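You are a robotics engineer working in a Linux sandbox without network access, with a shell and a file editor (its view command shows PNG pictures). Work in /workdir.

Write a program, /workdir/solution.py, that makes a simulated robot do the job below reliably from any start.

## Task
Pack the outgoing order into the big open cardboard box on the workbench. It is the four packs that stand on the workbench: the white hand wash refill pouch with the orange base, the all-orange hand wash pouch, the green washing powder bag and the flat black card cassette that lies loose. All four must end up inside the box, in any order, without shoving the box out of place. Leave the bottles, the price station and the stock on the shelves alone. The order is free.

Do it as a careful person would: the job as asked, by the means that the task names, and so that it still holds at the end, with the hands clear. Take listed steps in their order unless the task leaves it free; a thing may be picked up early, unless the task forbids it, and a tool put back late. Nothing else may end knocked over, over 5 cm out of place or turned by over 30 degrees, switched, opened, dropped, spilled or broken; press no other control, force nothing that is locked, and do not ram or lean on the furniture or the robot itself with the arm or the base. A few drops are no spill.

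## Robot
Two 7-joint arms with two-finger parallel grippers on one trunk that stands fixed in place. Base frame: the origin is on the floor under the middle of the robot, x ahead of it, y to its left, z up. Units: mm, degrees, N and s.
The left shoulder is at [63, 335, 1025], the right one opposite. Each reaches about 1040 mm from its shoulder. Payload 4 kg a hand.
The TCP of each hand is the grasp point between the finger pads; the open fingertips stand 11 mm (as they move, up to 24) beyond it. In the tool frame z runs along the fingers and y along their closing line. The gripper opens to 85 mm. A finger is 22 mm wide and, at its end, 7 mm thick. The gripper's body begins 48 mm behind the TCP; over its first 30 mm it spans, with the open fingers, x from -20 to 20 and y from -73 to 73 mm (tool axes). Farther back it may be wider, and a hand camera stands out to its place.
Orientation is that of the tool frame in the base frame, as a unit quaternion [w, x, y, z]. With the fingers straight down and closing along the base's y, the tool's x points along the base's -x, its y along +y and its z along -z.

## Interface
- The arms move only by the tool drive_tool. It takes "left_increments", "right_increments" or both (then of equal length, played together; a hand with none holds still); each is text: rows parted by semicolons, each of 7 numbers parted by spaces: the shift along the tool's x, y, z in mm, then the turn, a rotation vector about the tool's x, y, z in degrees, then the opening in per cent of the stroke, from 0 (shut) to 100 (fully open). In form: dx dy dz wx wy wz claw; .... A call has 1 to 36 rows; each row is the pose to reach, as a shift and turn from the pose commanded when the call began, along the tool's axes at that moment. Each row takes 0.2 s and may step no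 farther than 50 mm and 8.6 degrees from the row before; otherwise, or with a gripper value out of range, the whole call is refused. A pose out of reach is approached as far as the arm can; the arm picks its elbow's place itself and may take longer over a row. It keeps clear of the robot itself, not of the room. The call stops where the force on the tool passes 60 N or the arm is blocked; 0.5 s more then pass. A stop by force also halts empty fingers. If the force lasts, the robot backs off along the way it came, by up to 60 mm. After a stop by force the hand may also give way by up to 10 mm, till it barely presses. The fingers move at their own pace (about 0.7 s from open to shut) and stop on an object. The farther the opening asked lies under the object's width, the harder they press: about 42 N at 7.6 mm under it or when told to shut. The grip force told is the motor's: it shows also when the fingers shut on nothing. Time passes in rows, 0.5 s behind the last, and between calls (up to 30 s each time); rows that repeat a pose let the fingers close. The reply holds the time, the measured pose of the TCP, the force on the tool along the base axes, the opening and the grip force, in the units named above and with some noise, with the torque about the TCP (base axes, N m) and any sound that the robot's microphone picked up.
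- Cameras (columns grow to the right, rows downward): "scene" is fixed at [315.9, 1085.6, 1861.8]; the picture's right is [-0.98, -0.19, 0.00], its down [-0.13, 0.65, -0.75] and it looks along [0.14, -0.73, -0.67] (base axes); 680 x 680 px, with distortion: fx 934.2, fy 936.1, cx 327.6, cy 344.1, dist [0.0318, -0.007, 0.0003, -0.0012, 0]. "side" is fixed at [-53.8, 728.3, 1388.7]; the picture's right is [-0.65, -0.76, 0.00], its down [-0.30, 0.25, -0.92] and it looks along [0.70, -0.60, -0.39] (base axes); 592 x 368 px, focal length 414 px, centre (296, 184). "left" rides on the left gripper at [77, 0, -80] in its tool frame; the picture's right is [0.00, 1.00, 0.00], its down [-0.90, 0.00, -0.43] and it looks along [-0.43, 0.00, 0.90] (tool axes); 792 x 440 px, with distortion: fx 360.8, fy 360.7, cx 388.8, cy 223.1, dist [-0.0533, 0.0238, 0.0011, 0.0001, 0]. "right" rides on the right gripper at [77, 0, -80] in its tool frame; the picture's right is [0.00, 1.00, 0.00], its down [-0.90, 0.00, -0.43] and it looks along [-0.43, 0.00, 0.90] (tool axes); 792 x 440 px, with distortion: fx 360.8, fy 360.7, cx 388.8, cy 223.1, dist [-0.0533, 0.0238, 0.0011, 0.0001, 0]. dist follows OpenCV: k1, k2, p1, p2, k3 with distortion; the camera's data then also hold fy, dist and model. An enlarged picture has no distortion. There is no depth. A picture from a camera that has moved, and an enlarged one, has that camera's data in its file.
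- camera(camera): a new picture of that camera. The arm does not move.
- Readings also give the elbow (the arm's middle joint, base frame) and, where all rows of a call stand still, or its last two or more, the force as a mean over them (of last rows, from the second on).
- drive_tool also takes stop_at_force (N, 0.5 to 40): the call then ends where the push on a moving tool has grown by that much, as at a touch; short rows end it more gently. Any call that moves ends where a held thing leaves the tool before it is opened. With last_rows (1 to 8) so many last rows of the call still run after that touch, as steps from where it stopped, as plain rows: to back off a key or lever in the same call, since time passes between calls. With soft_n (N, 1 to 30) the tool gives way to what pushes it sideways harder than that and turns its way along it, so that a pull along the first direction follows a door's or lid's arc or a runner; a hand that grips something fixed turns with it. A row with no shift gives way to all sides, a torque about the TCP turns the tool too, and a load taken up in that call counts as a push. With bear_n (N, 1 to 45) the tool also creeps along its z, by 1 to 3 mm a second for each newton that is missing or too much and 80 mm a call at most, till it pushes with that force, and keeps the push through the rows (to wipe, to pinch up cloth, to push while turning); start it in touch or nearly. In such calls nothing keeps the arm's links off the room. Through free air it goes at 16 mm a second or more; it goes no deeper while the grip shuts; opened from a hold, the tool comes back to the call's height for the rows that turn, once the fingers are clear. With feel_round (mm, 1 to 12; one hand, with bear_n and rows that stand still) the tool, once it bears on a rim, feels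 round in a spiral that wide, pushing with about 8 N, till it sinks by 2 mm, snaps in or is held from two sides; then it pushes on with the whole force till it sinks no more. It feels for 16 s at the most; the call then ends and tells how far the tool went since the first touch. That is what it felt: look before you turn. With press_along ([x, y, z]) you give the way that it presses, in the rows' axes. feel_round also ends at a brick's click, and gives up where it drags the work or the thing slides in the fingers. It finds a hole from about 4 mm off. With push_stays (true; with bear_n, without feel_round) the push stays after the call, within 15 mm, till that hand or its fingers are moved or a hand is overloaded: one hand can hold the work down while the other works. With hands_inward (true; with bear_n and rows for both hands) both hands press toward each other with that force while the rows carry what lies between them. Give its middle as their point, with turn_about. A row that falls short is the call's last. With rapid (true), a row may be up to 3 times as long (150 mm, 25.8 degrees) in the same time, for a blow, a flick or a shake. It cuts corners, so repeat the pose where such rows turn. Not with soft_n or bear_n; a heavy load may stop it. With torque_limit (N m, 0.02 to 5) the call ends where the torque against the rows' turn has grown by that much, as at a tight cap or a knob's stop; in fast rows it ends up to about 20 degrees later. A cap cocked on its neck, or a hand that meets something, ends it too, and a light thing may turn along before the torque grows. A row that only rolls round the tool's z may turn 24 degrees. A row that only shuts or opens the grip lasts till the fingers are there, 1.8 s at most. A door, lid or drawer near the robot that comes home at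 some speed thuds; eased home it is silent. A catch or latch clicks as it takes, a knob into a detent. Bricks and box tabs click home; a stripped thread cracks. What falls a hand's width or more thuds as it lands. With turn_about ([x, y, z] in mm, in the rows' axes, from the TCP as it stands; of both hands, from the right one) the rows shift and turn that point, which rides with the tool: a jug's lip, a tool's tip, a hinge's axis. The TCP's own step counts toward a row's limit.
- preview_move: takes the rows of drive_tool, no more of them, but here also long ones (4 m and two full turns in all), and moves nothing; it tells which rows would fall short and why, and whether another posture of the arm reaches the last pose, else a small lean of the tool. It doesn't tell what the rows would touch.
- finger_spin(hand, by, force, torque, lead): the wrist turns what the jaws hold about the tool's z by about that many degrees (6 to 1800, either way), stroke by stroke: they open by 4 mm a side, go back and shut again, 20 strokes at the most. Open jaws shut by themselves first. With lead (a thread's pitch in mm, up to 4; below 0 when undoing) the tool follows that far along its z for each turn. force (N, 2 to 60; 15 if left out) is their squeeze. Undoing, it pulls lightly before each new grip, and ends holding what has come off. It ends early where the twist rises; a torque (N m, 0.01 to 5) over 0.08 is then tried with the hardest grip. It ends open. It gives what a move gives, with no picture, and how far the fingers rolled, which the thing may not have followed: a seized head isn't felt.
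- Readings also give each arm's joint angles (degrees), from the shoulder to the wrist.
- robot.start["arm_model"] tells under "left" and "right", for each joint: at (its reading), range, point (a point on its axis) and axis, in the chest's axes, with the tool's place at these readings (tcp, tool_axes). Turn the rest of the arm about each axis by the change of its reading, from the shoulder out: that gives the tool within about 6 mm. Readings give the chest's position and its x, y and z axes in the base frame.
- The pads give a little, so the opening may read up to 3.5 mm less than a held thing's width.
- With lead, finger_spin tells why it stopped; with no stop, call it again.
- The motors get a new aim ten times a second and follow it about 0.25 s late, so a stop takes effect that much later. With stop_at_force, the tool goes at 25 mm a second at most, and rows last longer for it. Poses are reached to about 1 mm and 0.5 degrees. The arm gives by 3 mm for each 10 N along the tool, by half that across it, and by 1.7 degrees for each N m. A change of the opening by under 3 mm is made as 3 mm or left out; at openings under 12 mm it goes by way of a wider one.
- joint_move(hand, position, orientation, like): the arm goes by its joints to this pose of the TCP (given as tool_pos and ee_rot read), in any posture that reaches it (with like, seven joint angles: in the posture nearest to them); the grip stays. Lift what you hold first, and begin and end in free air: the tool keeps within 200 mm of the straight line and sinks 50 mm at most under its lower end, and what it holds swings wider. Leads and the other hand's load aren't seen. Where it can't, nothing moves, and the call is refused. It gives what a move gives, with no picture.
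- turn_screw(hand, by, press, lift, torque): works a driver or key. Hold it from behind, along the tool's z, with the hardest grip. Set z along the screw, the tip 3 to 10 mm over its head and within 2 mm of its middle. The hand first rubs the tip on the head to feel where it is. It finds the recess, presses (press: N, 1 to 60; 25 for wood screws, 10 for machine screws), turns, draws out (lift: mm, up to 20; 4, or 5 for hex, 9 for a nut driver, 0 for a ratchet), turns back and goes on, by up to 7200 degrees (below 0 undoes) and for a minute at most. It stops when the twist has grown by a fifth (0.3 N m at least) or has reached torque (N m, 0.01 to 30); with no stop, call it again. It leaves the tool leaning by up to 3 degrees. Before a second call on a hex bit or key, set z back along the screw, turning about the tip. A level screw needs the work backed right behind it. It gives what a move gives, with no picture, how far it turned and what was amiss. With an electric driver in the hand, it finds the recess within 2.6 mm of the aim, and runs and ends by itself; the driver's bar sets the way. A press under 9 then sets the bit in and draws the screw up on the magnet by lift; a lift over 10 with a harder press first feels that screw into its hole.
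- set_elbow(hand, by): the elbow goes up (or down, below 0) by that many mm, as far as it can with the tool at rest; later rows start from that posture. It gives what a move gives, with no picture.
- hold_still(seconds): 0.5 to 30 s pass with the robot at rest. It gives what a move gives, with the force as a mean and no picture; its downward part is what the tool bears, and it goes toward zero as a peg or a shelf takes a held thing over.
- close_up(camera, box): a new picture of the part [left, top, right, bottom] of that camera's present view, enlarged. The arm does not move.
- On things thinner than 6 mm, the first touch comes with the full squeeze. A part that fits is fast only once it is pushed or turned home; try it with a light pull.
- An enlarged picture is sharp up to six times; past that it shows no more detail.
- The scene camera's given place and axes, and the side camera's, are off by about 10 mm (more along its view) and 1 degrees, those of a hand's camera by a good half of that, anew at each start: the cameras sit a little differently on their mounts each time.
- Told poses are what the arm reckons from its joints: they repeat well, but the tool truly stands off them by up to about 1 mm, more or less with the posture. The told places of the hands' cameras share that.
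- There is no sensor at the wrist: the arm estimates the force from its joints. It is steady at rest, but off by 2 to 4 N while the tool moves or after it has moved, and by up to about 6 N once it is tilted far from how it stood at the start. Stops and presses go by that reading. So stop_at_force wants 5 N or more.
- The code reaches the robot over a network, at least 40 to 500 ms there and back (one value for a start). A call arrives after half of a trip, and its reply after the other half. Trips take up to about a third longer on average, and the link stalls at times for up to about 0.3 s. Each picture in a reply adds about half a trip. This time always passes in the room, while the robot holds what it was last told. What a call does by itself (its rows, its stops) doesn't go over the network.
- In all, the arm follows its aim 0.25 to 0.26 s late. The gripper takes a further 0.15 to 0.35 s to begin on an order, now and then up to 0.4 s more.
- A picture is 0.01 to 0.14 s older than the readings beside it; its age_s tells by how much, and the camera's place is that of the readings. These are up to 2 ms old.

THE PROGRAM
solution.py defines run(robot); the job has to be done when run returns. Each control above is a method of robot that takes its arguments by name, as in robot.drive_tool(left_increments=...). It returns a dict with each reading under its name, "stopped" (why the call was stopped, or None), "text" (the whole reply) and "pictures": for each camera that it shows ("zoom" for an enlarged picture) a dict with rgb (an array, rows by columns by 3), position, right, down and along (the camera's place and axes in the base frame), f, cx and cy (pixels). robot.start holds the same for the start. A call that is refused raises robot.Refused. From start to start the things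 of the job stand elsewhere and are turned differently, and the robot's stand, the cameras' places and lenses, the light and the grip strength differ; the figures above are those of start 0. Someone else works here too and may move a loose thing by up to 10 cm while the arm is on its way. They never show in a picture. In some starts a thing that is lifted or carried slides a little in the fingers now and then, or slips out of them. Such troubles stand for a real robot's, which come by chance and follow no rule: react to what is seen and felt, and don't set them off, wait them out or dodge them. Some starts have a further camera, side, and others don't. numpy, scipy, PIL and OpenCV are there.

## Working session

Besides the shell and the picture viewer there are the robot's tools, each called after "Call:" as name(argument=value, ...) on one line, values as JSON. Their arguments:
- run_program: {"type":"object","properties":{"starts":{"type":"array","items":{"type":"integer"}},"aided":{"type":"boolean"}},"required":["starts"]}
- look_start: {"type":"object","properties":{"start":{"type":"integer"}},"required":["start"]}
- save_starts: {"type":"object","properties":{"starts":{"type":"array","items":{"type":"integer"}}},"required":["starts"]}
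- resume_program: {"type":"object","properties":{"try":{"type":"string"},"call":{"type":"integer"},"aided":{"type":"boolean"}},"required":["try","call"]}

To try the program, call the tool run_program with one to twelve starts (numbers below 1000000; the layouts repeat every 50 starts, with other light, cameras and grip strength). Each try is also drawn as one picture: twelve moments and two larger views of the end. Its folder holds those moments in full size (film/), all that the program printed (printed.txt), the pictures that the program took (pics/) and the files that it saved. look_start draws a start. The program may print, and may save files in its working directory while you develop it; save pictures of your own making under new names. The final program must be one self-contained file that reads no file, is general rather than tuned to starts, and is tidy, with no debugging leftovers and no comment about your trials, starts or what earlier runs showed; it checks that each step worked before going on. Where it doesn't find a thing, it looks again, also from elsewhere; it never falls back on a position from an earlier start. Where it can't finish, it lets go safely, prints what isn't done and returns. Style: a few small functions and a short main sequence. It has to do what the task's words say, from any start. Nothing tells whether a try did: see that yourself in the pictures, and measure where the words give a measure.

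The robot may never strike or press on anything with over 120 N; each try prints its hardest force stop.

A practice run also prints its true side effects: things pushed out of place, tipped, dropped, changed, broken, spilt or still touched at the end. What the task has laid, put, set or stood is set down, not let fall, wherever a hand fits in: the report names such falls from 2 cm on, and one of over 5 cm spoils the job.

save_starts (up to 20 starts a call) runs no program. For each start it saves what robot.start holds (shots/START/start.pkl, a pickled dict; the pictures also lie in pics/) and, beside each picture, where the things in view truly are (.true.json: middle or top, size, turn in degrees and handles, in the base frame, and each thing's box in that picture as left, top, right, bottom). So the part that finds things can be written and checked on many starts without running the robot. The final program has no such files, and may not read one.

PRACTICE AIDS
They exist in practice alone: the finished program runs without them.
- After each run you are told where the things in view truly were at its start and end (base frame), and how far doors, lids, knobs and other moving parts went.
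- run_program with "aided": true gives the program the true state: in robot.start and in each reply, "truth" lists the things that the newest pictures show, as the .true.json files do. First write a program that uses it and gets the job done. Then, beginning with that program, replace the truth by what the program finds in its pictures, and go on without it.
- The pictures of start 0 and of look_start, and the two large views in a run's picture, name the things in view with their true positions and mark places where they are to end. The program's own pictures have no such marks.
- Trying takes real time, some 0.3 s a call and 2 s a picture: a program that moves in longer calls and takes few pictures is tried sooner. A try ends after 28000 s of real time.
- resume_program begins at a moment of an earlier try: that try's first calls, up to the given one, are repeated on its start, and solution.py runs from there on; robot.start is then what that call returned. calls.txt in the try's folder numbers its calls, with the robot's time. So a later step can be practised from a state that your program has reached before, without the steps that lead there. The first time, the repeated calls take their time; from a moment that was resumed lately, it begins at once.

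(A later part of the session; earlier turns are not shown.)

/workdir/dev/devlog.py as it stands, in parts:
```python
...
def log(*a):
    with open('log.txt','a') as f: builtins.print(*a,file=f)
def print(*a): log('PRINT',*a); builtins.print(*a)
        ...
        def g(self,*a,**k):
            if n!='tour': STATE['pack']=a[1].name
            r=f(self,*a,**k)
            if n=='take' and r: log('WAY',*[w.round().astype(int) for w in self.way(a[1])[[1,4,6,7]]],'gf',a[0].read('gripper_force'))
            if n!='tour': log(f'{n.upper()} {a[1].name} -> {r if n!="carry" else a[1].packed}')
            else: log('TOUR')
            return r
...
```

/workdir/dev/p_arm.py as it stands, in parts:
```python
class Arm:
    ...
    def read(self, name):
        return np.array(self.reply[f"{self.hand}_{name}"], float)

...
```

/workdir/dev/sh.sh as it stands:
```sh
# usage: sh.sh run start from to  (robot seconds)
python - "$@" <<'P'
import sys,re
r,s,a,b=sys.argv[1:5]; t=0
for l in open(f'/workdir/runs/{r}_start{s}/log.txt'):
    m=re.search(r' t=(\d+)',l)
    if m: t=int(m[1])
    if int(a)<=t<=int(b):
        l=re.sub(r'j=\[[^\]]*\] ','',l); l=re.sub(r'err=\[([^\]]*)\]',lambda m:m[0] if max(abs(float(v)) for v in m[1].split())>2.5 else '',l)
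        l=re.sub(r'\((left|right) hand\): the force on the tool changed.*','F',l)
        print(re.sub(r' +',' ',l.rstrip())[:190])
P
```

Call:
run_program(starts=[14,15,16,17,19,20,21,23], aided=true)

```text
start 14: the program ran to its end; ended at 497 s after 166 calls; force stops 0; side effects: none; picture: runs/052_start14/film.png
truly, at the start (base frame, mm): card cassette middle [412.0, 218.0, 775.0], turned 90.0 degrees; open cardboard box middle [724.0, 135.0, 880.0], turned -85.0 degrees; sandal hand wash pouch middle [445.0, -346.0, 872.0], turned 44.0 degrees; washing powder bag middle [818.0, 470.0, 870.0], turned -93.0 degrees; hand wash refill pouch middle [619.0, -245.0, 872.0], turned 24.0 degrees
truly, at the end (base frame, mm): card cassette middle [673.0, 225.0, 781.0], turned 144.0 degrees; open cardboard box middle [724.0, 135.0, 880.0], turned -85.0 degrees; sandal hand wash pouch middle [817.0, 48.0, 877.0]; washing powder bag middle [750.0, 141.0, 875.0]; hand wash refill pouch middle [702.0, 32.0, 877.0]
truly, parts that move: price station power key slides from 0 (shut) to 2 (open) mm: -0 at the start, -0 to -0 on the way, -0 at the end; price station lid turns from 0 (shut) to 92 (open) degrees: -0 at the start, -0 to -0 on the way, -0 at the end; left workbench drawer slides from 0 (shut) to 475 (open) mm: 0 at the start, 0 to 0 on the way, 0 at the end; middle workbench drawer slides from 0 (shut) to 475 (open) mm: 0 at the start, 0 to 0 on the way, 0 at the end; price station print key slides from 0 (shut) to 2 (open) mm: -0 at the start, -0 to -0 on the way, -0 at the end; right workbench drawer slides from 0 (shut) to 475 (open) mm: 0 at the start, 0 to 0 on the way, 0 at the end

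start 15: the program ran to its end; ended at 398 s after 147 calls; force stops 0; side effects: none; picture: runs/052_start15/film.png
truly, at the start (base frame, mm): card cassette middle [495.0, 476.0, 775.0], turned -98.0 degrees; open cardboard box middle [888.0, 71.0, 880.0], turned -87.0 degrees; sandal hand wash pouch middle [519.0, -214.0, 872.0], turned -121.0 degrees; washing powder bag middle [814.0, 363.0, 870.0], turned -157.0 degrees; hand wash refill pouch middle [728.0, -349.0, 872.0], turned 94.0 degrees
truly, at the end (base frame, mm): card cassette middle [951.0, 109.0, 781.0], turned 148.0 degrees; open cardboard box middle [888.0, 71.0, 880.0], turned -87.0 degrees; sandal hand wash pouch middle [848.0, 44.0, 877.0]; washing powder bag middle [842.0, 189.0, 875.0]; hand wash refill pouch middle [855.0, -38.0, 877.0]
truly, parts that move: price station power key slides from 0 (shut) to 2 (open) mm: -0 at the start, -0 to -0 on the way, -0 at the end; left workbench drawer slides from 0 (shut) to 475 (open) mm: 0 at the start, 0 to 0 on the way, 0 at the end; middle workbench drawer slides from 0 (shut) to 475 (open) mm: 0 at the start, 0 to 0 on the way, 0 at the end; price station lid turns from 0 (shut) to 92 (open) degrees: -0 at the start, -0 to -0 on the way, -0 at the end; price station print key slides from 0 (shut) to 2 (open) mm: -0 at the start, -0 to -0 on the way, -0 at the end; right workbench drawer slides from 0 (shut) to 475 (open) mm: 0 at the start, 0 to 0 on the way, 0 at the end

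start 16: the program ran to its end; ended at 387 s after 146 calls; force stops 0; side effects: none; picture: runs/052_start16/film.png
truly, at the start (base frame, mm): card cassette middle [456.0, 467.0, 775.0], turned 102.0 degrees; open cardboard box middle [702.0, 57.0, 880.0], turned 40.0 degrees; sandal hand wash pouch middle [544.0, -368.0, 872.0], turned -108.0 degrees; washing powder bag middle [671.0, 458.0, 870.0], turned 61.0 degrees; hand wash refill pouch middle [721.0, -342.0, 872.0], turned 160.0 degrees
truly, at the end (base frame, mm): card cassette middle [789.0, 82.0, 781.0], turned 164.0 degrees; open cardboard box middle [702.0, 57.0, 880.0], turned 40.0 degrees; sandal hand wash pouch middle [566.0, 42.0, 878.0]; washing powder bag middle [678.0, 116.0, 875.0]; hand wash refill pouch middle [646.0, -37.0, 877.0]
truly, parts that move: price station power key slides from 0 (shut) to 2 (open) mm: -0 at the start, -0 to -0 on the way, -0 at the end; left workbench drawer slides from 0 (shut) to 475 (open) mm: 0 at the start, 0 to 0 on the way, 0 at the end; middle workbench drawer slides from 0 (shut) to 475 (open) mm: 0 at the start, 0 to 0 on the way, 0 at the end; price station lid turns from 0 (shut) to 92 (open) degrees: -0 at the start, -0 to -0 on the way, -0 at the end; price station print key slides from 0 (shut) to 2 (open) mm: -0 at the start, -0 to -0 on the way, -0 at the end; right workbench drawer slides from 0 (shut) to 475 (open) mm: 0 at the start, 0 to 0 on the way, 0 at the end

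start 17: the program ran to its end; ended at 405 s after 146 calls; force stops 0; side effects: none; picture: runs/052_start17/film.png
truly, at the start (base frame, mm): card cassette middle [528.0, 446.0, 775.0], turned -17.0 degrees; open cardboard box middle [630.0, 43.0, 880.0], turned 164.0 degrees; sandal hand wash pouch middle [546.0, -514.0, 872.0], turned -175.0 degrees; washing powder bag middle [872.0, 393.0, 870.0], turned 124.0 degrees; hand wash refill pouch middle [771.0, -278.0, 872.0], turned 142.0 degrees
truly, at the end (base frame, mm): card cassette middle [715.0, 61.0, 781.0], turned 9.0 degrees; open cardboard box middle [630.0, 43.0, 880.0], turned 164.0 degrees; sandal hand wash pouch middle [523.0, 18.0, 877.0]; washing powder bag middle [569.0, 114.0, 875.0]; hand wash refill pouch middle [734.0, -40.0, 877.0]
truly, parts that move: price station power key slides from 0 (shut) to 2 (open) mm: -0 at the start, -0 to -0 on the way, -0 at the end; left workbench drawer slides from 0 (shut) to 475 (open) mm: 0 at the start, 0 to 0 on the way, 0 at the end; middle workbench drawer slides from 0 (shut) to 475 (open) mm: 0 at the start, 0 to 0 on the way, 0 at the end; price station lid turns from 0 (shut) to 92 (open) degrees: -0 at the start, -0 to -0 on the way, -0 at the end; price station print key slides from 0 (shut) to 2 (open) mm: -0 at the start, -0 to -0 on the way, -0 at the end; right workbench drawer slides from 0 (shut) to 475 (open) mm: 0 at the start, 0 to 0 on the way, 0 at the end

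start 19: the program ran to its end; ended at 389 s after 160 calls; force stops 0; side effects: none; picture: runs/052_start19/film.png
truly, at the start (base frame, mm): card cassette middle [474.0, 541.0, 775.0], turned -29.0 degrees; open cardboard box middle [600.0, 23.0, 880.0], turned -117.0 degrees; sandal hand wash pouch middle [483.0, -433.0, 872.0], turned 97.0 degrees; washing powder bag middle [809.0, 429.0, 870.0], turned 171.0 degrees; hand wash refill pouch middle [676.0, -381.0, 872.0], turned 128.0 degrees
truly, at the end (base frame, mm): card cassette middle [676.0, 87.0, 781.0], turned 7.0 degrees; open cardboard box middle [600.0, 23.0, 880.0], turned -117.0 degrees; sandal hand wash pouch middle [504.0, -46.0, 878.0]; washing powder bag middle [568.0, 50.0, 875.0]; hand wash refill pouch middle [637.0, -98.0, 876.0]
truly, parts that move: price station power key slides from 0 (shut) to 2 (open) mm: -0 at the start, -0 to -0 on the way, -0 at the end; price station lid turns from 0 (shut) to 92 (open) degrees: -0 at the start, -0 to -0 on the way, -0 at the end; left workbench drawer slides from 0 (shut) to 475 (open) mm: 0 at the start, 0 to 0 on the way, 0 at the end; middle workbench drawer slides from 0 (shut) to 475 (open) mm: 0 at the start, 0 to 0 on the way, 0 at the end; price station print key slides from 0 (shut) to 2 (open) mm: -0 at the start, -0 to -0 on the way, -0 at the end; right workbench drawer slides from 0 (shut) to 475 (open) mm: 0 at the start, 0 to 0 on the way, 0 at the end

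start 20: the program ran to its end; ended at 392 s after 147 calls; force stops 0; side effects: none; picture: runs/052_start20/film.png
truly, at the start (base frame, mm): card cassette middle [786.0, 282.0, 775.0], turned 179.0 degrees; open cardboard box middle [653.0, -109.0, 880.0], turned 81.0 degrees; sandal hand wash pouch middle [763.0, -459.0, 872.0], turned 77.0 degrees; washing powder bag middle [735.0, 421.0, 870.0], turned 160.0 degrees; hand wash refill pouch middle [583.0, -519.0, 872.0], turned 0.0 degrees
truly, at the end (base frame, mm): card cassette middle [709.0, -22.0, 781.0], turned -164.0 degrees; open cardboard box middle [653.0, -109.0, 880.0], turned 81.0 degrees; sandal hand wash pouch middle [668.0, -229.0, 877.0]; washing powder bag middle [610.0, -87.0, 875.0]; hand wash refill pouch middle [561.0, -200.0, 877.0]
truly, parts that move: price station power key slides from 0 (shut) to 2 (open) mm: -0 at the start, -0 to -0 on the way, -0 at the end; price station lid turns from 0 (shut) to 92 (open) degrees: -0 at the start, -0 to -0 on the way, -0 at the end; price station print key slides from 0 (shut) to 2 (open) mm: -0 at the start, -0 to -0 on the way, -0 at the end

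start 21: the program ran to its end; ended at 392 s after 159 calls; force stops 0; side effects: none; picture: runs/052_start21/film.png
truly, at the start (base frame, mm): card cassette middle [611.0, 439.0, 775.0], turned -172.0 degrees; open cardboard box middle [588.0, -89.0, 880.0], turned -69.0 degrees; sandal hand wash pouch middle [563.0, -567.0, 872.0], turned -26.0 degrees; washing powder bag middle [759.0, 318.0, 870.0], turned -161.0 degrees; hand wash refill pouch middle [751.0, -479.0, 872.0], turned -89.0 degrees
truly, at the end (base frame, mm): card cassette middle [598.0, 18.0, 781.0], turned -134.0 degrees; open cardboard box middle [588.0, -89.0, 880.0], turned -69.0 degrees; sandal hand wash pouch middle [572.0, -203.0, 878.0]; washing powder bag middle [544.0, -95.0, 875.0]; hand wash refill pouch middle [705.0, -135.0, 877.0]
truly, parts that move: price station power key slides from 0 (shut) to 2 (open) mm: -0 at the start, -0 to -0 on the way, -0 at the end; price station lid turns from 0 (shut) to 92 (open) degrees: -0 at the start, -0 to -0 on the way, -0 at the end; price station print key slides from 0 (shut) to 2 (open) mm: -0 at the start, -0 to -0 on the way, -0 at the end

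start 23: the program ran to its end; ended at 434 s after 159 calls; force stops 0; side effects: none; picture: runs/052_start23/film.png
truly, at the start (base frame, mm): card cassette middle [553.0, 405.0, 775.0], turned 54.0 degrees; open cardboard box middle [582.0, 11.0, 880.0], turned -102.0 degrees; sandal hand wash pouch middle [498.0, -567.0, 872.0], turned -122.0 degrees; washing powder bag middle [823.0, 412.0, 870.0], turned -85.0 degrees; hand wash refill pouch middle [693.0, -346.0, 872.0], turned -167.0 degrees
truly, at the end (base frame, mm): card cassette middle [644.0, 98.0, 781.0], turned 20.0 degrees; open cardboard box middle [582.0, 12.0, 880.0], turned -102.0 degrees; sandal hand wash pouch middle [502.0, -78.0, 878.0]; washing powder bag middle [566.0, 22.0, 875.0]; hand wash refill pouch middle [613.0, -106.0, 877.0]
truly, parts that move: price station power key slides from 0 (shut) to 2 (open) mm: -0 at the start, -0 to -0 on the way, -0 at the end; left workbench drawer slides from 0 (shut) to 475 (open) mm: 0 at the start, 0 to 0 on the way, 0 at the end; middle workbench drawer slides from 0 (shut) to 475 (open) mm: 0 at the start, 0 to 0 on the way, 0 at the end; price station lid turns from 0 (shut) to 92 (open) degrees: -0 at the start, -0 to -0 on the way, -0 at the end; price station print key slides from 0 (shut) to 2 (open) mm: -0 at the start, -0 to -0 on the way, -0 at the end; right workbench drawer slides from 0 (shut) to 475 (open) mm: 0 at the start, 0 to 0 on the way, 0 at the end
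```

```bash
cd /workdir/dev && python sm.py 052
```

```text
052_start14 T P4.6/15s C3.5 c3.3 c2.2 TAKE cassette✗ P4.7/12s C3.3 c3.4 c3.1 ✓ P4.3/6s G2.0 g2.6 ✓ W1.3 w0.8!v26[-13.0, 1.0, -2.0] SNAG12 ✓ P6.1/5s O2.2 o1.7 ✓ sw21 c:2.1/1,2.0/1,2.4/1,2.4/1 g:1.0/6,1.0/2,0.8/3 w:0.9/4,1.0/3 o:1.6/3
052_start15 T P8.1/35s C3.7 c4.2 c4.0 ✓ P8.0/23s G2.4 g1.8 ✓ P8.0/14s W1.2 w1.2 ✓ P7.7/7s O1.9 o1.1!v27[-14.0, 1.0, -3.0] ✓ sw42 c:3.4/1,3.1/1,2.5/2,2.1/2 g:1.9/3,2.1/2,2.1/2 w:1.7/6,1.6/5 o:1.0/19
052_start16 T C3.1 c3.6 c2.9 ✓ G1.6 g1.7 ✓ W1.3 w1.0!v22[12.0, -3.0, -0.0] ✓ O2.2 o0.9 ✓ sw11 c:2.7/2,2.6/3,2.3/2,2.3/3 g:0.5/15,0.8/1,0.8/2 w:1.1/5,1.2/5 o:1.3/2
052_start17 T C3.8 c3.6 c2.9 ✓ G1.8 g2.5 short@carryt=172[-1.0, -0.0, -6.0] ✓ W1.6 w0.7!v22[-18.0, -5.0, 0.0] ✓ O2.3 o1.4!v27[-35.0, 10.0, -5.0] ✓ sw15 c:3.3/2,3.4/2,3.6/3,3.6/4 g:0.5/29,0.6/10,0.6/27 w:1.6/4,1.7/4 o:1.3/10
052_start19 T S:orange0.59[-2.0, -3.0, -2.0] C3.4 c3.0 c1.9 ✓ G2.1 g2.0 ✓ W1.3 w1.1!v22[-137.0, 62.0, 24.0] SNAG18 ✓ O2.1 o0.9 ✓ sw28 c:3.0/2,3.0/2,3.0/2,3.0/2 g:0.6/7,0.6/7,0.6/3 w:1.5/10,1.4/10 o:1.4/4
052_start20 T S:white0.58[3.0, -3.0, -2.0] C4.0 c3.7 c2.7 ✓ G2.9 g1.9 ✓ O2.0 o1.4 ✓ W1.1 w1.2!v27[-10.0, -9.0, 0.0] ✓ sw11 c:3.6/0,3.3/1,3.3/2,3.0/2 g:0.9/6,0.8/5,0.8/7 o:1.4/3,1.4/3 w:0.9/13
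052_start21 T C3.5 c3.9 c1.6 TAKE cassette✗ C3.5 c3.4 c2.9 ✓ G2.3 g1.8 ✓ W1.8 w1.5 ✓ O2.0 o1.7 ✓ sw27 c:3.3/4,3.1/3,3.4/4,3.3/4 g:0.6/6,0.9/5,1.0/7 w:1.1/45,1.1/46 o:2.0/77
052_start23 T C3.9 c3.6 c3.0 ✓ G2.2 g2.8 SNAG18 ✓ W1.3 w1.1!v22[-31.0, 5.0, -0.0] ✓ O1.8 o1.1!v27[-65.0, 9.0, 8.0] ✓ sw18 c:3.5/2,3.3/2,3.0/3,3.0/1 g:0.7/7,0.6/6,0.6/4 w:2.2/4,2.2/4 o:1.5/84
```

Call:
run_program(starts=[24,25,26,27,28,29,31,32,33,34], aided=true)

```text
start 24: the program ran to its end; ended at 461 s after 149 calls; force stops 0; side effects: none; picture: runs/053_start24/film.png
truly, at the start (base frame, mm): card cassette middle [499.0, 223.0, 775.0], turned -75.0 degrees; open cardboard box middle [912.0, 29.0, 880.0], turned -157.0 degrees; sandal hand wash pouch middle [510.0, -260.0, 872.0], turned -179.0 degrees; washing powder bag middle [706.0, 439.0, 870.0], turned -42.0 degrees; hand wash refill pouch middle [596.0, -384.0, 872.0], turned 134.0 degrees
truly, at the end (base frame, mm): card cassette middle [950.0, 58.0, 781.0], turned 180.0 degrees; open cardboard box middle [912.0, 29.0, 880.0], turned -157.0 degrees; sandal hand wash pouch middle [817.0, -25.0, 877.0]; washing powder bag middle [792.0, 50.0, 875.0]; hand wash refill pouch middle [863.0, -93.0, 877.0]
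truly, parts that move: price station power key slides from 0 (shut) to 2 (open) mm: -0 at the start, -0 to -0 on the way, -0 at the end; left workbench drawer slides from 0 (shut) to 475 (open) mm: 0 at the start, 0 to 0 on the way, 0 at the end; middle workbench drawer slides from 0 (shut) to 475 (open) mm: 0 at the start, 0 to 0 on the way, 0 at the end; price station print key slides from 0 (shut) to 2 (open) mm: -0 at the start, -0 to -0 on the way, -0 at the end; price station lid turns from 0 (shut) to 92 (open) degrees: -0 at the start, -0 to -0 on the way, -0 at the end

start 25: the simulator could not run this start; take another

start 26: the program ran to its end; ended at 465 s after 160 calls; force stops 0; side effects: none; picture: runs/053_start26/film.png
truly, at the start (base frame, mm): card cassette middle [585.0, 461.0, 775.0], turned -132.0 degrees; open cardboard box middle [667.0, 114.0, 880.0], turned -71.0 degrees; sandal hand wash pouch middle [569.0, -265.0, 872.0], turned 121.0 degrees; washing powder bag middle [790.0, 498.0, 870.0], turned 27.0 degrees; hand wash refill pouch middle [809.0, -279.0, 872.0], turned -70.0 degrees
truly, at the end (base frame, mm): card cassette middle [686.0, 221.0, 781.0], turned -124.0 degrees; open cardboard box middle [667.0, 114.0, 880.0], turned -72.0 degrees; sandal hand wash pouch middle [600.0, 12.0, 877.0]; washing powder bag middle [633.0, 132.0, 875.0]; hand wash refill pouch middle [728.0, 18.0, 877.0]
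truly, parts that move: price station power key slides from 0 (shut) to 2 (open) mm: -0 at the start, -0 to -0 on the way, -0 at the end; price station lid turns from 0 (shut) to 92 (open) degrees: -0 at the start, -0 to -0 on the way, -0 at the end; price station print key slides from 0 (shut) to 2 (open) mm: -0 at the start, -0 to -0 on the way, -0 at the end

start 27: the program did not end by itself; ended at 131 s after 47 calls; force stops 0; side effects: none; picture: runs/053_start27/film.png
truly, at the start (base frame, mm): card cassette middle [492.0, 262.0, 775.0], turned 141.0 degrees; open cardboard box middle [578.0, -22.0, 880.0], turned 165.0 degrees; sandal hand wash pouch middle [528.0, -563.0, 872.0], turned 164.0 degrees; washing powder bag middle [773.0, 486.0, 870.0], turned 145.0 degrees; hand wash refill pouch middle [777.0, -367.0, 872.0], turned -4.0 degrees
truly, at the end (base frame, mm): card cassette middle [657.0, 0.0, 781.0], turned -170.0 degrees; open cardboard box middle [578.0, -22.0, 880.0], turned 165.0 degrees; sandal hand wash pouch middle [528.0, -563.0, 872.0], turned 164.0 degrees; washing powder bag middle [773.0, 486.0, 870.0], turned 145.0 degrees; hand wash refill pouch middle [777.0, -367.0, 872.0], turned -4.0 degrees
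truly, parts that move: price station power key slides from 0 (shut) to 2 (open) mm: -0 at the start, -0 to -0 on the way, -0 at the end

start 28: the program ran to its end; ended at 430 s after 145 calls; force stops 0; side effects: none; picture: runs/053_start28/film.png
truly, at the start (base frame, mm): card cassette middle [540.0, 456.0, 775.0], turned 30.0 degrees; open cardboard box middle [774.0, 76.0, 880.0], turned -156.0 degrees; sandal hand wash pouch middle [489.0, -394.0, 872.0], turned 87.0 degrees; washing powder bag middle [691.0, 414.0, 870.0], turned -97.0 degrees; hand wash refill pouch middle [775.0, -309.0, 872.0], turned -87.0 degrees
truly, at the end (base frame, mm): card cassette middle [682.0, 78.0, 781.0], turned -32.0 degrees; open cardboard box middle [774.0, 76.0, 880.0], turned -156.0 degrees; sandal hand wash pouch middle [704.0, -33.0, 878.0]; washing powder bag middle [806.0, 139.0, 875.0]; hand wash refill pouch middle [798.0, 60.0, 877.0]
truly, parts that move: price station power key slides from 0 (shut) to 2 (open) mm: -0 at the start, -0 to -0 on the way, -0 at the end; price station lid turns from 0 (shut) to 92 (open) degrees: -0 at the start, -0 to -0 on the way, -0 at the end; left workbench drawer slides from 0 (shut) to 475 (open) mm: 0 at the start, 0 to 0 on the way, 0 at the end; middle workbench drawer slides from 0 (shut) to 475 (open) mm: 0 at the start, 0 to 0 on the way, 0 at the end; price station print key slides from 0 (shut) to 2 (open) mm: -0 at the start, -0 to -0 on the way, -0 at the end; right workbench drawer slides from 0 (shut) to 475 (open) mm: 0 at the start, 0 to 0 on the way, 0 at the end

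start 29: the program ran to its end; ended at 520 s after 165 calls; force stops 0; side effects: none; picture: runs/053_start29/film.png
truly, at the start (base frame, mm): card cassette middle [463.0, 431.0, 775.0], turned -78.0 degrees; open cardboard box middle [636.0, 63.0, 880.0], turned 11.0 degrees; sandal hand wash pouch middle [505.0, -495.0, 872.0], turned 90.0 degrees; washing powder bag middle [776.0, 399.0, 870.0], turned 28.0 degrees; hand wash refill pouch middle [652.0, -281.0, 872.0], turned -140.0 degrees
truly, at the end (base frame, mm): card cassette middle [708.0, 108.0, 781.0], turned -11.0 degrees; open cardboard box middle [636.0, 62.0, 880.0], turned 11.0 degrees; sandal hand wash pouch middle [538.0, -6.0, 878.0]; washing powder bag middle [536.0, 87.0, 875.0]; hand wash refill pouch middle [650.0, 28.0, 877.0]
truly, parts that move: price station power key slides from 0 (shut) to 2 (open) mm: -0 at the start, -0 to -0 on the way, -0 at the end; price station lid turns from 0 (shut) to 92 (open) degrees: -0 at the start, -0 to -0 on the way, -0 at the end; price station print key slides from 0 (shut) to 2 (open) mm: -0 at the start, -0 to -0 on the way, -0 at the end

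start 31: the simulator could not run this start; take another

start 32: the simulator could not run this start; take another

start 33: the simulator could not run this start; take another

start 34: the program ran to its end; ended at 1091 s after 296 calls; force stops 0; side effects: powder was dropped, not set down; washing powder bag was let fall 14 cm into its place; picture: runs/053_start34/film.png
truly, at the start (base frame, mm): card cassette middle [603.0, 467.0, 775.0], turned -51.0 degrees; open cardboard box middle [765.0, -18.0, 880.0], turned -23.0 degrees; sandal hand wash pouch middle [513.0, -486.0, 872.0], turned 34.0 degrees; washing powder bag middle [881.0, 380.0, 870.0], turned 61.0 degrees; hand wash refill pouch middle [840.0, -381.0, 872.0], turned -115.0 degrees
truly, at the end (base frame, mm): card cassette middle [868.0, 0.0, 781.0], turned 1.0 degrees; open cardboard box middle [765.0, -18.0, 880.0], turned -23.0 degrees; sandal hand wash pouch middle [635.0, -14.0, 877.0]; washing powder bag middle [671.0, 90.0, 872.0]; hand wash refill pouch middle [749.0, -38.0, 877.0]
truly, parts that move: price station power key slides from 0 (shut) to 2 (open) mm: -0 at the start, -0 to -0 on the way, -0 at the end; price station lid turns from 0 (shut) to 92 (open) degrees: -0 at the start, -0 to -0 on the way, -0 at the end; price station print key slides from 0 (shut) to 2 (open) mm: -0 at the start, -0 to -0 on the way, -0 at the end
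Not done: the green pack is not in the box.
```

```bash
cd /workdir/dev && df -h /workdir /tmp | cat; free -m; ls ../runs | grep 053; ls ../runs/053_start27 ../runs/053_start25 2>&1 | head -50; cat ../runs/053_start27/printed.txt; tail -5 ../runs/053_start27/log.txt; tail -3 ../runs/053_start27/calls.txt; du -sh ../runs; ps aux --sort=-rss | head -5
```

```text
Filesystem      Size  Used Avail Use% Mounted on
/dev/vda        252G  5.3G   76G   7% /
/dev/vda        252G  5.3G   76G   7% /
               total        used        free      shared  buff/cache   available
Mem:            3984         361        3261          13         590        3623
Swap:              0           0           0
053_start24
053_start25
053_start26
053_start27
053_start28
053_start29
053_start31
053_start32
053_start33
053_start34
../runs/053_start25:
log.txt
pics
printed.txt
solution.py
v000_start.pkl
v001_tour.pkl
v002_tour.pkl
v003_tour.pkl
v004_tour.pkl
v005_tour.pkl
v006_tour.pkl
v007_tour.pkl
v008_tour.pkl
v009_inspect.pkl
v010_inspect.pkl
v011_take.pkl
v012_take.pkl
v013_tour.pkl
v014_tour.pkl
v015_tour.pkl
v016_tour.pkl
v017_tour.pkl
v018_tour.pkl
v019_tour.pkl
v020_tour.pkl

../runs/053_start27:
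calls.txt
film
film.png
log.txt
pics
printed.txt
solution.py
v000_start.pkl
v001_tour.pkl
v002_tour.pkl
v003_tour.pkl
v004_tour.pkl
v005_tour.pkl
v006_tour.pkl
v007_tour.pkl
v008_tour.pkl
v009_inspect.pkl
v010_inspect.pkl
v011_take.pkl
v012_take.pkl
v013_review.pkl
v014_review.pkl
    work t=122 l [ 653.8    1.8 1054.8   10.3   13.8   -0.4] err=[-0.2 -0.3  0.3] F=[-0.2  0.3 -1. ] w=85.1 j=[ 35  48   8  34   2  88 -41] sw=-6 
    rise t=124 l [ 654.     1.8 1083.7   10.4   13.8   -0.3] err=[ 0.2  0.  -1.3] F=[ 0.6  0.2 -0.5] w=85.1 j=[ 35  49   8  25   2  95 -40] sw=-5 
    work t=125 l [ 653.9    2.1 1084.5   10.3   13.8   -0.4] err=[-0.1  0.3  0.8] F=[0.5 0.  0. ] w=85.1 j=[ 35  49   8  25   2  95 -40] sw=-5 
    travel t=128 l [ 538.3   50.3 1256.5  -32.2   24.8   -6.8] err=[-0.6 -0.2  0.6] j=[24 18 -1 51 -8 87  4] sw=1 
    travel t=130 l [ 531.9  -40.1 1246.1  -38.1   19.7    6.4] err=[-0.3 -0.2 -0.1] j=[ 42  32   1  29   7 100   0] sw=1 
45 128.1 s camera
46 130.4 s joint_move
47 130.7 s camera
3.6G	../runs
USER       PID %CPU %MEM    VSZ   RSS TTY      STAT START   TIME COMMAND
root         1  0.5  0.3  66140 14076 ?        S<Ll Dec27   2:38 /process_api --firecracker-init --addr 0.0.0.0:2024 --max-ws-buffer-size 32768 --block-local-connections --log-vsock-port 5002 --control-vsock-port 5001 --listen-vsock-port 2024 --tcp-readiness-only --auth-required
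agent    13393  0.0  0.1   7112  4224 ?        R    01:58   0:00 ps aux --sort=-rss
agent    13394  0.0  0.0   7696  3220 ?        S    01:58   0:00 head -5
```

```bash
cd /workdir/dev && for s in 24 25 26 27 28 29 31 32 33 34; do echo "== $s"; ls -l --time-style=full-iso ../runs/053_start$s | awk 'NR>1{print $7}' | sort | sed -n '1p;$p' | cut -c1-8 | tr '\n' ' '; tail -2 ../runs/053_start$s/log.txt | cut -c1-200; cat ../runs/053_start$s/printed.txt | tail -3; done; python sm.py 053; dmesg 2>/dev/null | tail -5
```

```text
== 24
00:00:00 01:46:57     travel t=461 r [ 499.6 -450.8 1319.5  -10.    38.1    0.2] err=[-0.4 -0.8 -0.5] j=[-11  -4   8  72  -5  74   8] sw=-1 
END [('box', array([918.7,  27.5,  23.2])), ('orange', array([791.4, -15.2,   5.9])), ('white', array([861.4, -91.9,   4.9])), ('green', array([795. ,  50.4, 175.8])), ('cassette', array([950.6,  58.8
== 25
01:27:12 01:33:43     travel t=138 r [ 533.7 -456.1 1314.8   -6.2   40.9   -3.3] err=[0.8 0.5 0.2] j=[-12  -1   6  72  -6  68  14] sw=-1 
TOUR
== 26
00:00:00 01:45:09     travel t=465 r [ 500.  -449.8 1320.2   -9.8   38.2    0. ] err=[0.  0.2 0.2] j=[-10  -4   8  72  -5  74   9] sw=-2 
END [('box', array([670.9, 115.3, 108.6])), ('orange', array([594.5,  12.9, 107.4])), ('white', array([697.8, -30.6,  48.3])), ('green', array([624.7, 139.7, 150.7])), ('cassette', array([686.8, 222.2
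== 27
00:00:00 01:33:50     travel t=128 l [ 538.3   50.3 1256.5  -32.2   24.8   -6.8] err=[-0.6 -0.2  0.6] j=[24 18 -1 51 -8 87  4] sw=1 
    travel t=130 l [ 531.9  -40.1 1246.1  -38.1   19.7    6.4] err=[-0.3 -0.2 -0.1] j=[ 42  32   1  29   7 100   0] sw=1 
== 28
00:00:00 01:45:32     travel t=430 r [ 499.8 -450.  1320.2   -9.9   38.     0. ] err=[-0.2  0.   0.2] j=[-18  -3   1  71  -6  75   9] sw=-1 
END [('box', array([776.9,  73.1,  24. ])), ('orange', array([711. , -38.8,  -5.8])), ('white', array([796.5,  58.7,  36. ])), ('green', array([805.3, 137.8,   2.5])), ('cassette', array([684.4,  77.2
== 29
00:00:00 01:46:00     travel t=520 r [ 500.1 -451.1 1319.6   -9.9   38.1    0. ] err=[ 0.1 -1.1 -0.4] j=[-19  -3   0  71  -6  74   9] sw=-1 
END [('box', array([635.6,  65.9,  10.8])), ('orange', array([541.1, -12.2, 150.4])), ('white', array([650.3,  27.2, 176.3])), ('green', array([471.8, 112.8, 134.2])), ('cassette', array([707.7, 105.9
== 31
01:26:57 01:29:50   loc v8 white n=10 [ 638.7 -453.7   55.6] s=1.28 was None err [ 1.7  5.1 -3.4] z872
  loc v8 orange n=10 [910.9 140.6 169.6] s=0.76 was None err [-329.5 -840.9   85.6] z872
== 32
01:27:14 01:33:50     travel t=130 r [ 533.3 -456.6 1314.4   -6.6   41.1   -3.4] err=[ 0.4 -0.  -0.2] j=[-12  -2   6  73  -5  68  13] sw=-1 
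TOUR
== 33
01:26:57 01:40:26   loc v14 box n=2 [842.3  77.6  90.5] s=1.27 was [841.1  77.1  90.4] err [ 1.5 -8.3 -0.5] z880
  loc v14 cassette IN n=2 [893.8  40.  145.9] s=2.92 was [893.1  38.8 -34.2] err [-5.  -1.1 -0.1] z781
== 34
00:00:00 01:58:08 PRINT Not done: the green pack is not in the box.
END [('box', array([763.3, -14.4, 156.6])), ('green', array([1176.1,  832.6,   16.5])), ('orange', array([572.3,  11.3,  66.8])), ('white', array([749.2, -44.5,   9.6])), ('cassette', array([869.3,   
Not done: the green pack is not in the box.
053_start24 T P8.8/49s C3.3 c3.8 c2.9 ✓ P9.0/28s G2.4 g1.8!v17[15.0, 3.0, 0.0] ✓ P9.1/19s W1.3 w1.3!v22[18.0, -3.0, -3.0] ✓ P9.4/10s O2.0 o1.2!v27[34.0, -7.0, -4.0] ✓ sw23 c:2.8/2,2.8/2,3.5/1,3.4/1 g:1.0/14,1.7/2,1.4/3 w:1.5/0,1.5/2 o:1.0/27
053_start25 T C3.2 c3.5 c2.4 STOP@carryt=94(slip) CARRY cassette✗ T sw4 
053_start26 T C3.8 c4.1 c2.8 TAKE cassette✗ C3.7 c4.2 c3.3 ✓ G2.3 g2.0 ✓ W1.4 w1.6 ✓ O2.1 o1.2!v31[60.0, 4.0, -8.0] ✓ sw79 c:3.5/3,3.2/3,3.2/2,3.2/2 g:1.5/3,1.4/10,1.4/11 w:1.3/57,1.2/57 o:1.2/6
053_start27 T C3.9 c3.8 c2.8 ✓ sw6 
053_start28 T C3.0 c3.2 c1.9 ✓ G1.8 g1.8!v17[-19.0, 1.0, -1.0] ✓ W1.4 w1.3!v22[-22.0, 2.0, -3.0] ✓ O2.1 o1.1!v27[49.0, 5.0, -9.0] ✓ sw37 c:1.9/2,1.8/2,2.5/2,2.3/2 g:1.1/1,1.6/1,1.6/1 w:0.9/1,0.8/2 o:1.3/9
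053_start29 T C3.9 c4.0 c2.0!v12[22.0, 20.0, -89.0] TAKE cassette✗ C3.8 TAKE cassette✗ C3.8 c4.2 c2.9 ✓ G2.4 g2.3 ✓ W1.3 w1.1!v28[27.0, 2.0, -2.0] ✓ O2.1 o1.4 ✓ sw58 c:3.5/2,3.5/2,3.1/2,2.9/2 g:1.1/3,0.9/4,0.9/69 w:0.9/3,1.0/1 o:1.1/7
053_start31 T sw1 
053_start32 T C3.5 c3.2 c2.4 STOP@carryt=90(slip) CARRY cassette✗ T sw2 
053_start33 T P5.2/23s C3.3 c3.2 c2.3 ✓ box1.3[2.0, -8.0, -0.0] sw18 c:2.9/5
053_start34 T C3.8 c4.3 c2.9 ✓ G1.4 g2.4 short@carryt=157[-2.0, -1.0, -6.0] CARRY green✗ T S:green0.59[582.0, -38.0, nan] P7.4/28s G0.8!v27[571.0, -382.0, nan] G0.6!v29[572.0, -401.0, nan] TAKE green✗ T S:green0.54[560.0, 136.0, nan] P7.6/28s G0.8!v39[574.0, -378.0, nan] TAKE green✗ P73.0/41s G0.9!v41[665.0, -391.0, nan] TAKE green✗ P155.5/40s G0.9!v43[715.0, -382.0, nan] TAKE green✗ P188.5/41s G0.8!v45[654.0, -358.0, nan] TAKE green✗ P108.7/41s G0.8!v47[706.0, -382.0, nan] TAKE green✗ P174.7/38s G0.8!v49[794.0, 433.0, nan] TAKE green✗ P1491.4/40s W1.2 w1.0!v52[12.0, 3.0, -4.0] SNAG12 ✓ P1485.2/23s O2.6 o1.3 ✓ P1481.4/11s G0.8!v61[642.0, 630.0, nan] TAKE green✗ P1259.3/12s G0.8!v63[651.0, -384.0, nan] TAKE green✗ P135.3/12s G0.8!v65[817.0, 355.0, nan] TAKE green✗ P1431.5/12s G0.8!v67[735.0, -400.0, nan] TAKE green✗ P244.9/12s G0.9!v69[703.0, -389.0, nan] TAKE green✗ P200.8/12s G0.8!v71[790.0, 426.0, nan] TAKE green✗ P1527.8/12s G0.8!v73[840.0, 272.0, nan] TAKE green✗ P1291.3/12s G0.9!v75[737.0, -395.0, nan] TAKE green✗ P243.1/13s G0.8!v77[688.0, -380.0, nan] TAKE green✗ P156.9/13s G0.8!v79[694.0, 565.0, nan] TAKE green✗ P1419.7/13s G0.8!v81[648.0, -385.0, nan] TAKE green✗ P134.3/13s G0.8!v83[694.0, -396.0, nan] TAKE green✗ P190.9/14s G0.8!v85[696.0, 568.0, nan] TAKE green✗ PRINT Not done: the green pack is not in the box. sw26 c:3.5/3,3.2/2,3.4/3 w:0.8/0,0.8/6 o:1.9/68
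```

```bash
cd /workdir/dev && sh sh.sh 053 34 130 175; sh sh.sh 053 25 75 100
```

```text
 travel t=131 l [ 780.1 409.2 1085.6 -1.6 41.5 -8.8] sw=2
 travel t=135 l [ 846. 351.1 1085.2 2.3 28.5 9.5] sw=2
 loc v16 green n=2 [881.5 380.1 60.7] s=1.42 was [882.6 380.6 61.3] err [ 0.3 -0.4 -0.3] z870
 travel t=139 l [ 801.5 384.4 1208.4 60.8 25.4 -29.8] sw=0
 take t=148 l [ 870.1 385.4 1021.2 60.5 19.3 -21. ] F=[0.4 0.2 2.3] w=55.3 sw=2
 loc v17 green n=1 [882.4 379.9 60.8] s=2.44 was [881.5 380.1 60.7] err [ 0.6 -1.3 -0.2] z870
 take t=153 l [871.9 385.7 938.7 60.9 19.8 -21.3] F=[0.4 1.1 0.8] w=55.3 sw=-1
 take t=156 l [871.9 385.3 939.9 60.8 20. -21.2] F=[0. 2.4 1.4] w=4.1 sw=-1
WAY [871 386 938 61 20 -21] [ 684 64 1208 -62 25 10] [698 62 943 -62 14 2] [698 62 943 -62 14 2] gf 30.0
TAKE green -> True
 carry t=157 l [803.9 380.8 971.8 60.6 19.1 -20.7] err=[-1.5 -1. -5.9] F=[ 1.6 0.6 -11.1] w=3.2 sw=1 uvz=[ -8 -15 -74] box=[765.0, -18.0]-23.0
 carry t=160 l [ 800.4 388. 1211.1 61. 25.2 -29.2] err=[-0.7 3.8 3.4] F=[ 4.3 2.7 -10.4] w=2.4 sw=-0 uvz=[ 9 -16 -80] box=[765.0, -18.0]-23.0
 carry t=166 l [ 682.6 63.3 1209.3 -61.6 26.4 11. ] F=[ 0.1 1.6 -8.5] w=2.0 sw=19 uvz=[ 3 5 -92] box=[765.0, -18.0]-23.0
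 lower t=172 l [ 685. 62.8 1168.5 -61.4 24. 9.2] err=[-13. 0.9 185.8][0.2 9.8 7.6] F=[-2.2 0.5 1.7] w=0.0 sw=20 uvz=[ 6 5 -296] box=[765.0, -18.0]-23.0 STOP row 8 F
CARRY green -> False
 work t=174 l [ 684.6 62.9 1166. -61.4 23.8 9.3] F=[-1.1 0.4 1.9] w=54.7 sw=20
 take t=81 l [482.7 472.7 868.9 91.1 21. -0. ] F=[ 0.2 -1.2 1.2] w=85.2 sw=-1
 take t=83 l [482.8 472.8 869.2 91.2 20.9 -0.1] F=[ 0.3 -1.3 1.1] w=85.2 sw=-1
 loc v11 cassette n=1 [482. 480.2 91.6] s=3.50 was [482.6 479.6 91.2] err [ 2.2 -0.1 -0.4] z775
 take t=86 l [481.9 473.4 809.8 91.8 20.5 0.2] F=[ 0.1 -4.1 0.3] w=85.2 sw=-3
 loc v12 cassette n=1 [481.7 481.7 91.5] s=2.40 was [482. 480.2 91.6] err [ 3.7 0.2 -0.5] z775
 take t=88 l [482.2 475.3 808.6 91.6 20.9 -0.1] F=[-0.4 -3. 0. ] w=85.2 sw=-3
 take t=89 l [481.6 475.1 783.6 91.2 21.1 0.3] F=[ 0. -3.9 1.9] w=85.2 sw=-4
 take t=91 l [481.4 475.1 783.8 91.2 21. 0.1] F=[-0.1 -2.4 0. ] w=74.1 sw=-4
WAY [482 475 784 92 21 0] [ 539 209 1055 26 20 1] [540 209 789 26 21 0] [540 209 789 26 21 0] gf 44.3
TAKE cassette -> True
 carry t=93 l [478. 473.7 824. 91.7 21.1 0.1] F=[ 1.1 -2.9 -2.5] w=74.1 sw=-3 uvz=[ 3 1 -9] box=[497.0, 115.0]-92.0
 carry t=94 l [477.9 473.6 903.1 91.8 21.3 -1.2] err=[ 0.1 -0.1 -152.6] F=[-0.6 -2.2 -0.5] w=6.5 sw=-2 uvz=[ 7 -7 -128] box=[497.0, 115.0]-92.0 STOP row 5 (left hand): the held thing left th
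CARRY cassette -> False
 work t=96 l [477.8 473.7 903. 91.6 21.3 -1.2] F=[-0.7 -2.3 -0.5] w=85.2 sw=-2
 rise t=98 l [ 478. 473.2 1085.5 91.6 21.3 -1.3] F=[-0.3 -2. -2.1] w=85.2 sw=-1
 work t=99 l [ 478. 473.5 1084.8 91.7 21.4 -1.2] F=[-0.2 -1.6 -2. ] w=85.2 sw=-1
```

```bash
cd /workdir/dev && cat > sink.py <<'E'
import sys,re,glob
import numpy as np
name=sys.argv[1]
for run in sys.argv[2:]:
  for d in sorted(glob.glob(f'/workdir/runs/{run}*'),key=lambda d:(d.split('_')[0],int(d.split('start')[1]))):
    L=open(d+'/log.txt').read().split('\n')
    for i,l in enumerate(L):
        if l.startswith(f'TAKE {name} -> True'):
            way=re.findall(r'\[([^\]]*)\]',L[i-1]); g=way[0].split(); dn=way[2].split(); gf=L[i-1].split()[-1]
            t0=int(re.search(r't=(\d+)',L[i-2])[1]); w0=re.search(r'w=(\S+)',L[i-2])[1]; z0=float(re.search(r'[lr] \[([^\]]*)\]',L[i-2])[1].split()[2]); out=[]
            for m in L[i+1:]:
                if not m.lstrip().startswith(('carry','lower')): break
                u=re.search(r'uvz=\[([^\]]*)\]',m)
                if not u: continue
                p=re.search(r'[lr] \[([^\]]*)\]',m)[1].split()
                out.append(f"{int(re.search(r't=(.\d*)',m)[1])-t0}s z{u[1].split()[2]} w{re.search(r' w=(\S+)',m)[1]} ({float(p[4]):.0f},{float(p[5]):.0f})")
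            print(d.split('/')[-1][4:],'gf',gf,f'z0={z0:.0f} ({g[4]},{g[5]}) w{w0} |',' | '.join(out))
E
python sink.py green 051 052 053
```

```text
start10 gf 39.5 z0=931 (11,-22) w5.9 | 2s z-71 w3.6 (11,-22) | 5s z-69 w3.6 (11,-30) | 10s z-72 w3.3 (10,-18) | 20s z-83 w2.0 (12,-1) | 22s z-82 w1.7 (12,-1)
start11 gf 40.2 z0=936 (19,-5) w4.0 | 2s z-68 w4.0 (19,-5) | 5s z-68 w4.0 (22,-15) | 11s z-71 w4.0 (27,6) | 20s z-86 w1.4 (22,3) | 23s z-84 w1.4 (22,3)
start12 gf 25.2 z0=933 (12,-3) w10.4 | 2s z-66 w9.5 (12,-3) | 5s z-69 w9.5 (14,-10) | 10s z-69 w9.5 (13,0) | 21s z-72 w8.7 (12,-0) | 23s z-72 w8.4 (12,-0)
start13 gf 15.0 z0=933 (13,-3) w16.4 | 2s z-67 w16.0 (13,-3) | 5s z-68 w15.6 (14,-5) | 8s z-68 w15.6 (13,0) | 18s z-68 w11.6 (13,0) | 21s z-67 w11.6 (13,0) | 22s z-66 w11.2 (13,0)
start18 gf 30.7 z0=940 (24,2) w6.9 | 1s z-73 w6.0 (24,2) | 5s z-75 w4.8 (33,3) | 8s z-75 w5.2 (36,-3) | 18s z-84 w1.5 (31,-1) | 21s z-83 w1.5 (31,-2)
start35 gf 30.5 z0=942 (28,14) w2.7 | 1s z-81 w2.7 (27,14) | 5s z-80 w2.4 (33,17) | 9s z-80 w2.0 (36,8) | 20s z-93 w1.7 (38,7) | 22s z-94 w1.7 (38,7)
start14 gf 36.7 z0=936 (17,-16) w5.3 | 3s z-72 w4.4 (17,-16) | 7s z-72 w3.9 (19,-26) | 11s z-77 w3.9 (22,-4) | 23s z-86 w2.1 (21,-2) | 25s z-86 w1.6 (21,-3)
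start15 gf 24.3 z0=942 (27,-4) w6.9 | 1s z-74 w5.9 (27,-4) | 4s z-76 w5.3 (34,-6) | 7s z-76 w4.3 (40,7) | 15s z-84 w2.3 (38,6) | 19s z-87 w2.3 (37,7) | 20s z-88 w2.3 (37,6)
start16 gf 19.9 z0=933 (11,-6) w13.2 | 2s z-67 w11.9 (11,-6) | 5s z-67 w11.6 (13,-8) | 9s z-68 w11.1 (8,-19) | 19s z-71 w11.1 (10,-3) | 22s z-71 w11.1 (10,-2) | 23s z-71 w11.1 (10,-2)
start17 gf 32.2 z0=934 (13,24) w6.0 | 1s z-70 w6.0 (13,23) | 5s z-76 w3.2 (16,29) | 8s z-80 w10.0 (15,-1) | 19s z-94 w3.2 (14,2) | 21s z-93 w2.5 (13,1)
start19 gf 31.6 z0=936 (17,8) w6.4 | 1s z-68 w6.8 (17,8) | 5s z-68 w6.4 (24,10) | 9s z-77 w4.0 (15,2) | 20s z-101 w1.6 (13,0) | 21s z-100 w1.6 (13,-0) | 22s z-98 w1.6 (14,-0)
start20 gf 30.6 z0=936 (18,4) w6.8 | 2s z-70 w6.5 (17,4) | 5s z-70 w4.8 (24,7) | 11s z-79 w3.6 (24,4) | 22s z-88 w1.5 (17,2) | 24s z-91 w2.5 (16,1) | 25s z-89 w2.5 (16,1)
start21 gf 23.2 z0=935 (16,-5) w9.2 | 2s z-70 w9.2 (16,-5) | 5s z-71 w8.4 (20,-7) | 10s z-74 w7.7 (20,-1) | 20s z-82 w3.5 (15,0) | 22s z-80 w3.3 (15,-0)
start23 gf 29.2 z0=933 (11,19) w8.8 | 2s z-68 w6.7 (11,18) | 6s z-70 w5.6 (10,29) | 11s z-77 w3.2 (11,0) | 22s z-78 w3.2 (11,0) | 24s z-78 w2.9 (11,0)
start24 gf 35.3 z0=946 (32,2) w2.3 | 2s z-82 w1.2 (32,3) | 5s z-83 w1.6 (36,7) | 10s z-80 w1.2 (45,2) | 13s z-81 w2.0 (45,2) | 20s z-90 w1.6 (43,3) | 24s z-88 w1.6 (43,3) | 26s z-88 w1.6 (43,3)
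start26 gf 30.6 z0=936 (17,-6) w7.0 | 1s z-67 w7.0 (17,-5) | 4s z-69 w7.0 (23,-7) | 9s z-72 w5.9 (13,-0) | 20s z-78 w4.8 (13,-0) | 22s z-80 w1.9 (13,0)
start28 gf 30.3 z0=938 (21,-2) w5.6 | 3s z-74 w4.3 (21,-2) | 7s z-78 w2.9 (23,-11) | 11s z-79 w2.0 (32,3) | 22s z-89 w2.0 (32,2) | 25s z-87 w1.6 (32,2)
start29 gf 28.0 z0=935 (15,-8) w7.6 | 3s z-69 w8.0 (14,-8) | 6s z-70 w7.1 (20,-10) | 11s z-75 w6.1 (11,0) | 22s z-83 w3.1 (10,-0) | 24s z-82 w2.7 (10,0)
start34 gf 30.0 z0=940 (20,-21) w4.1 | 1s z-74 w3.2 (19,-21) | 4s z-80 w2.4 (25,-29) | 10s z-92 w2.0 (26,11) | 16s z-296 w0.0 (24,9)
```

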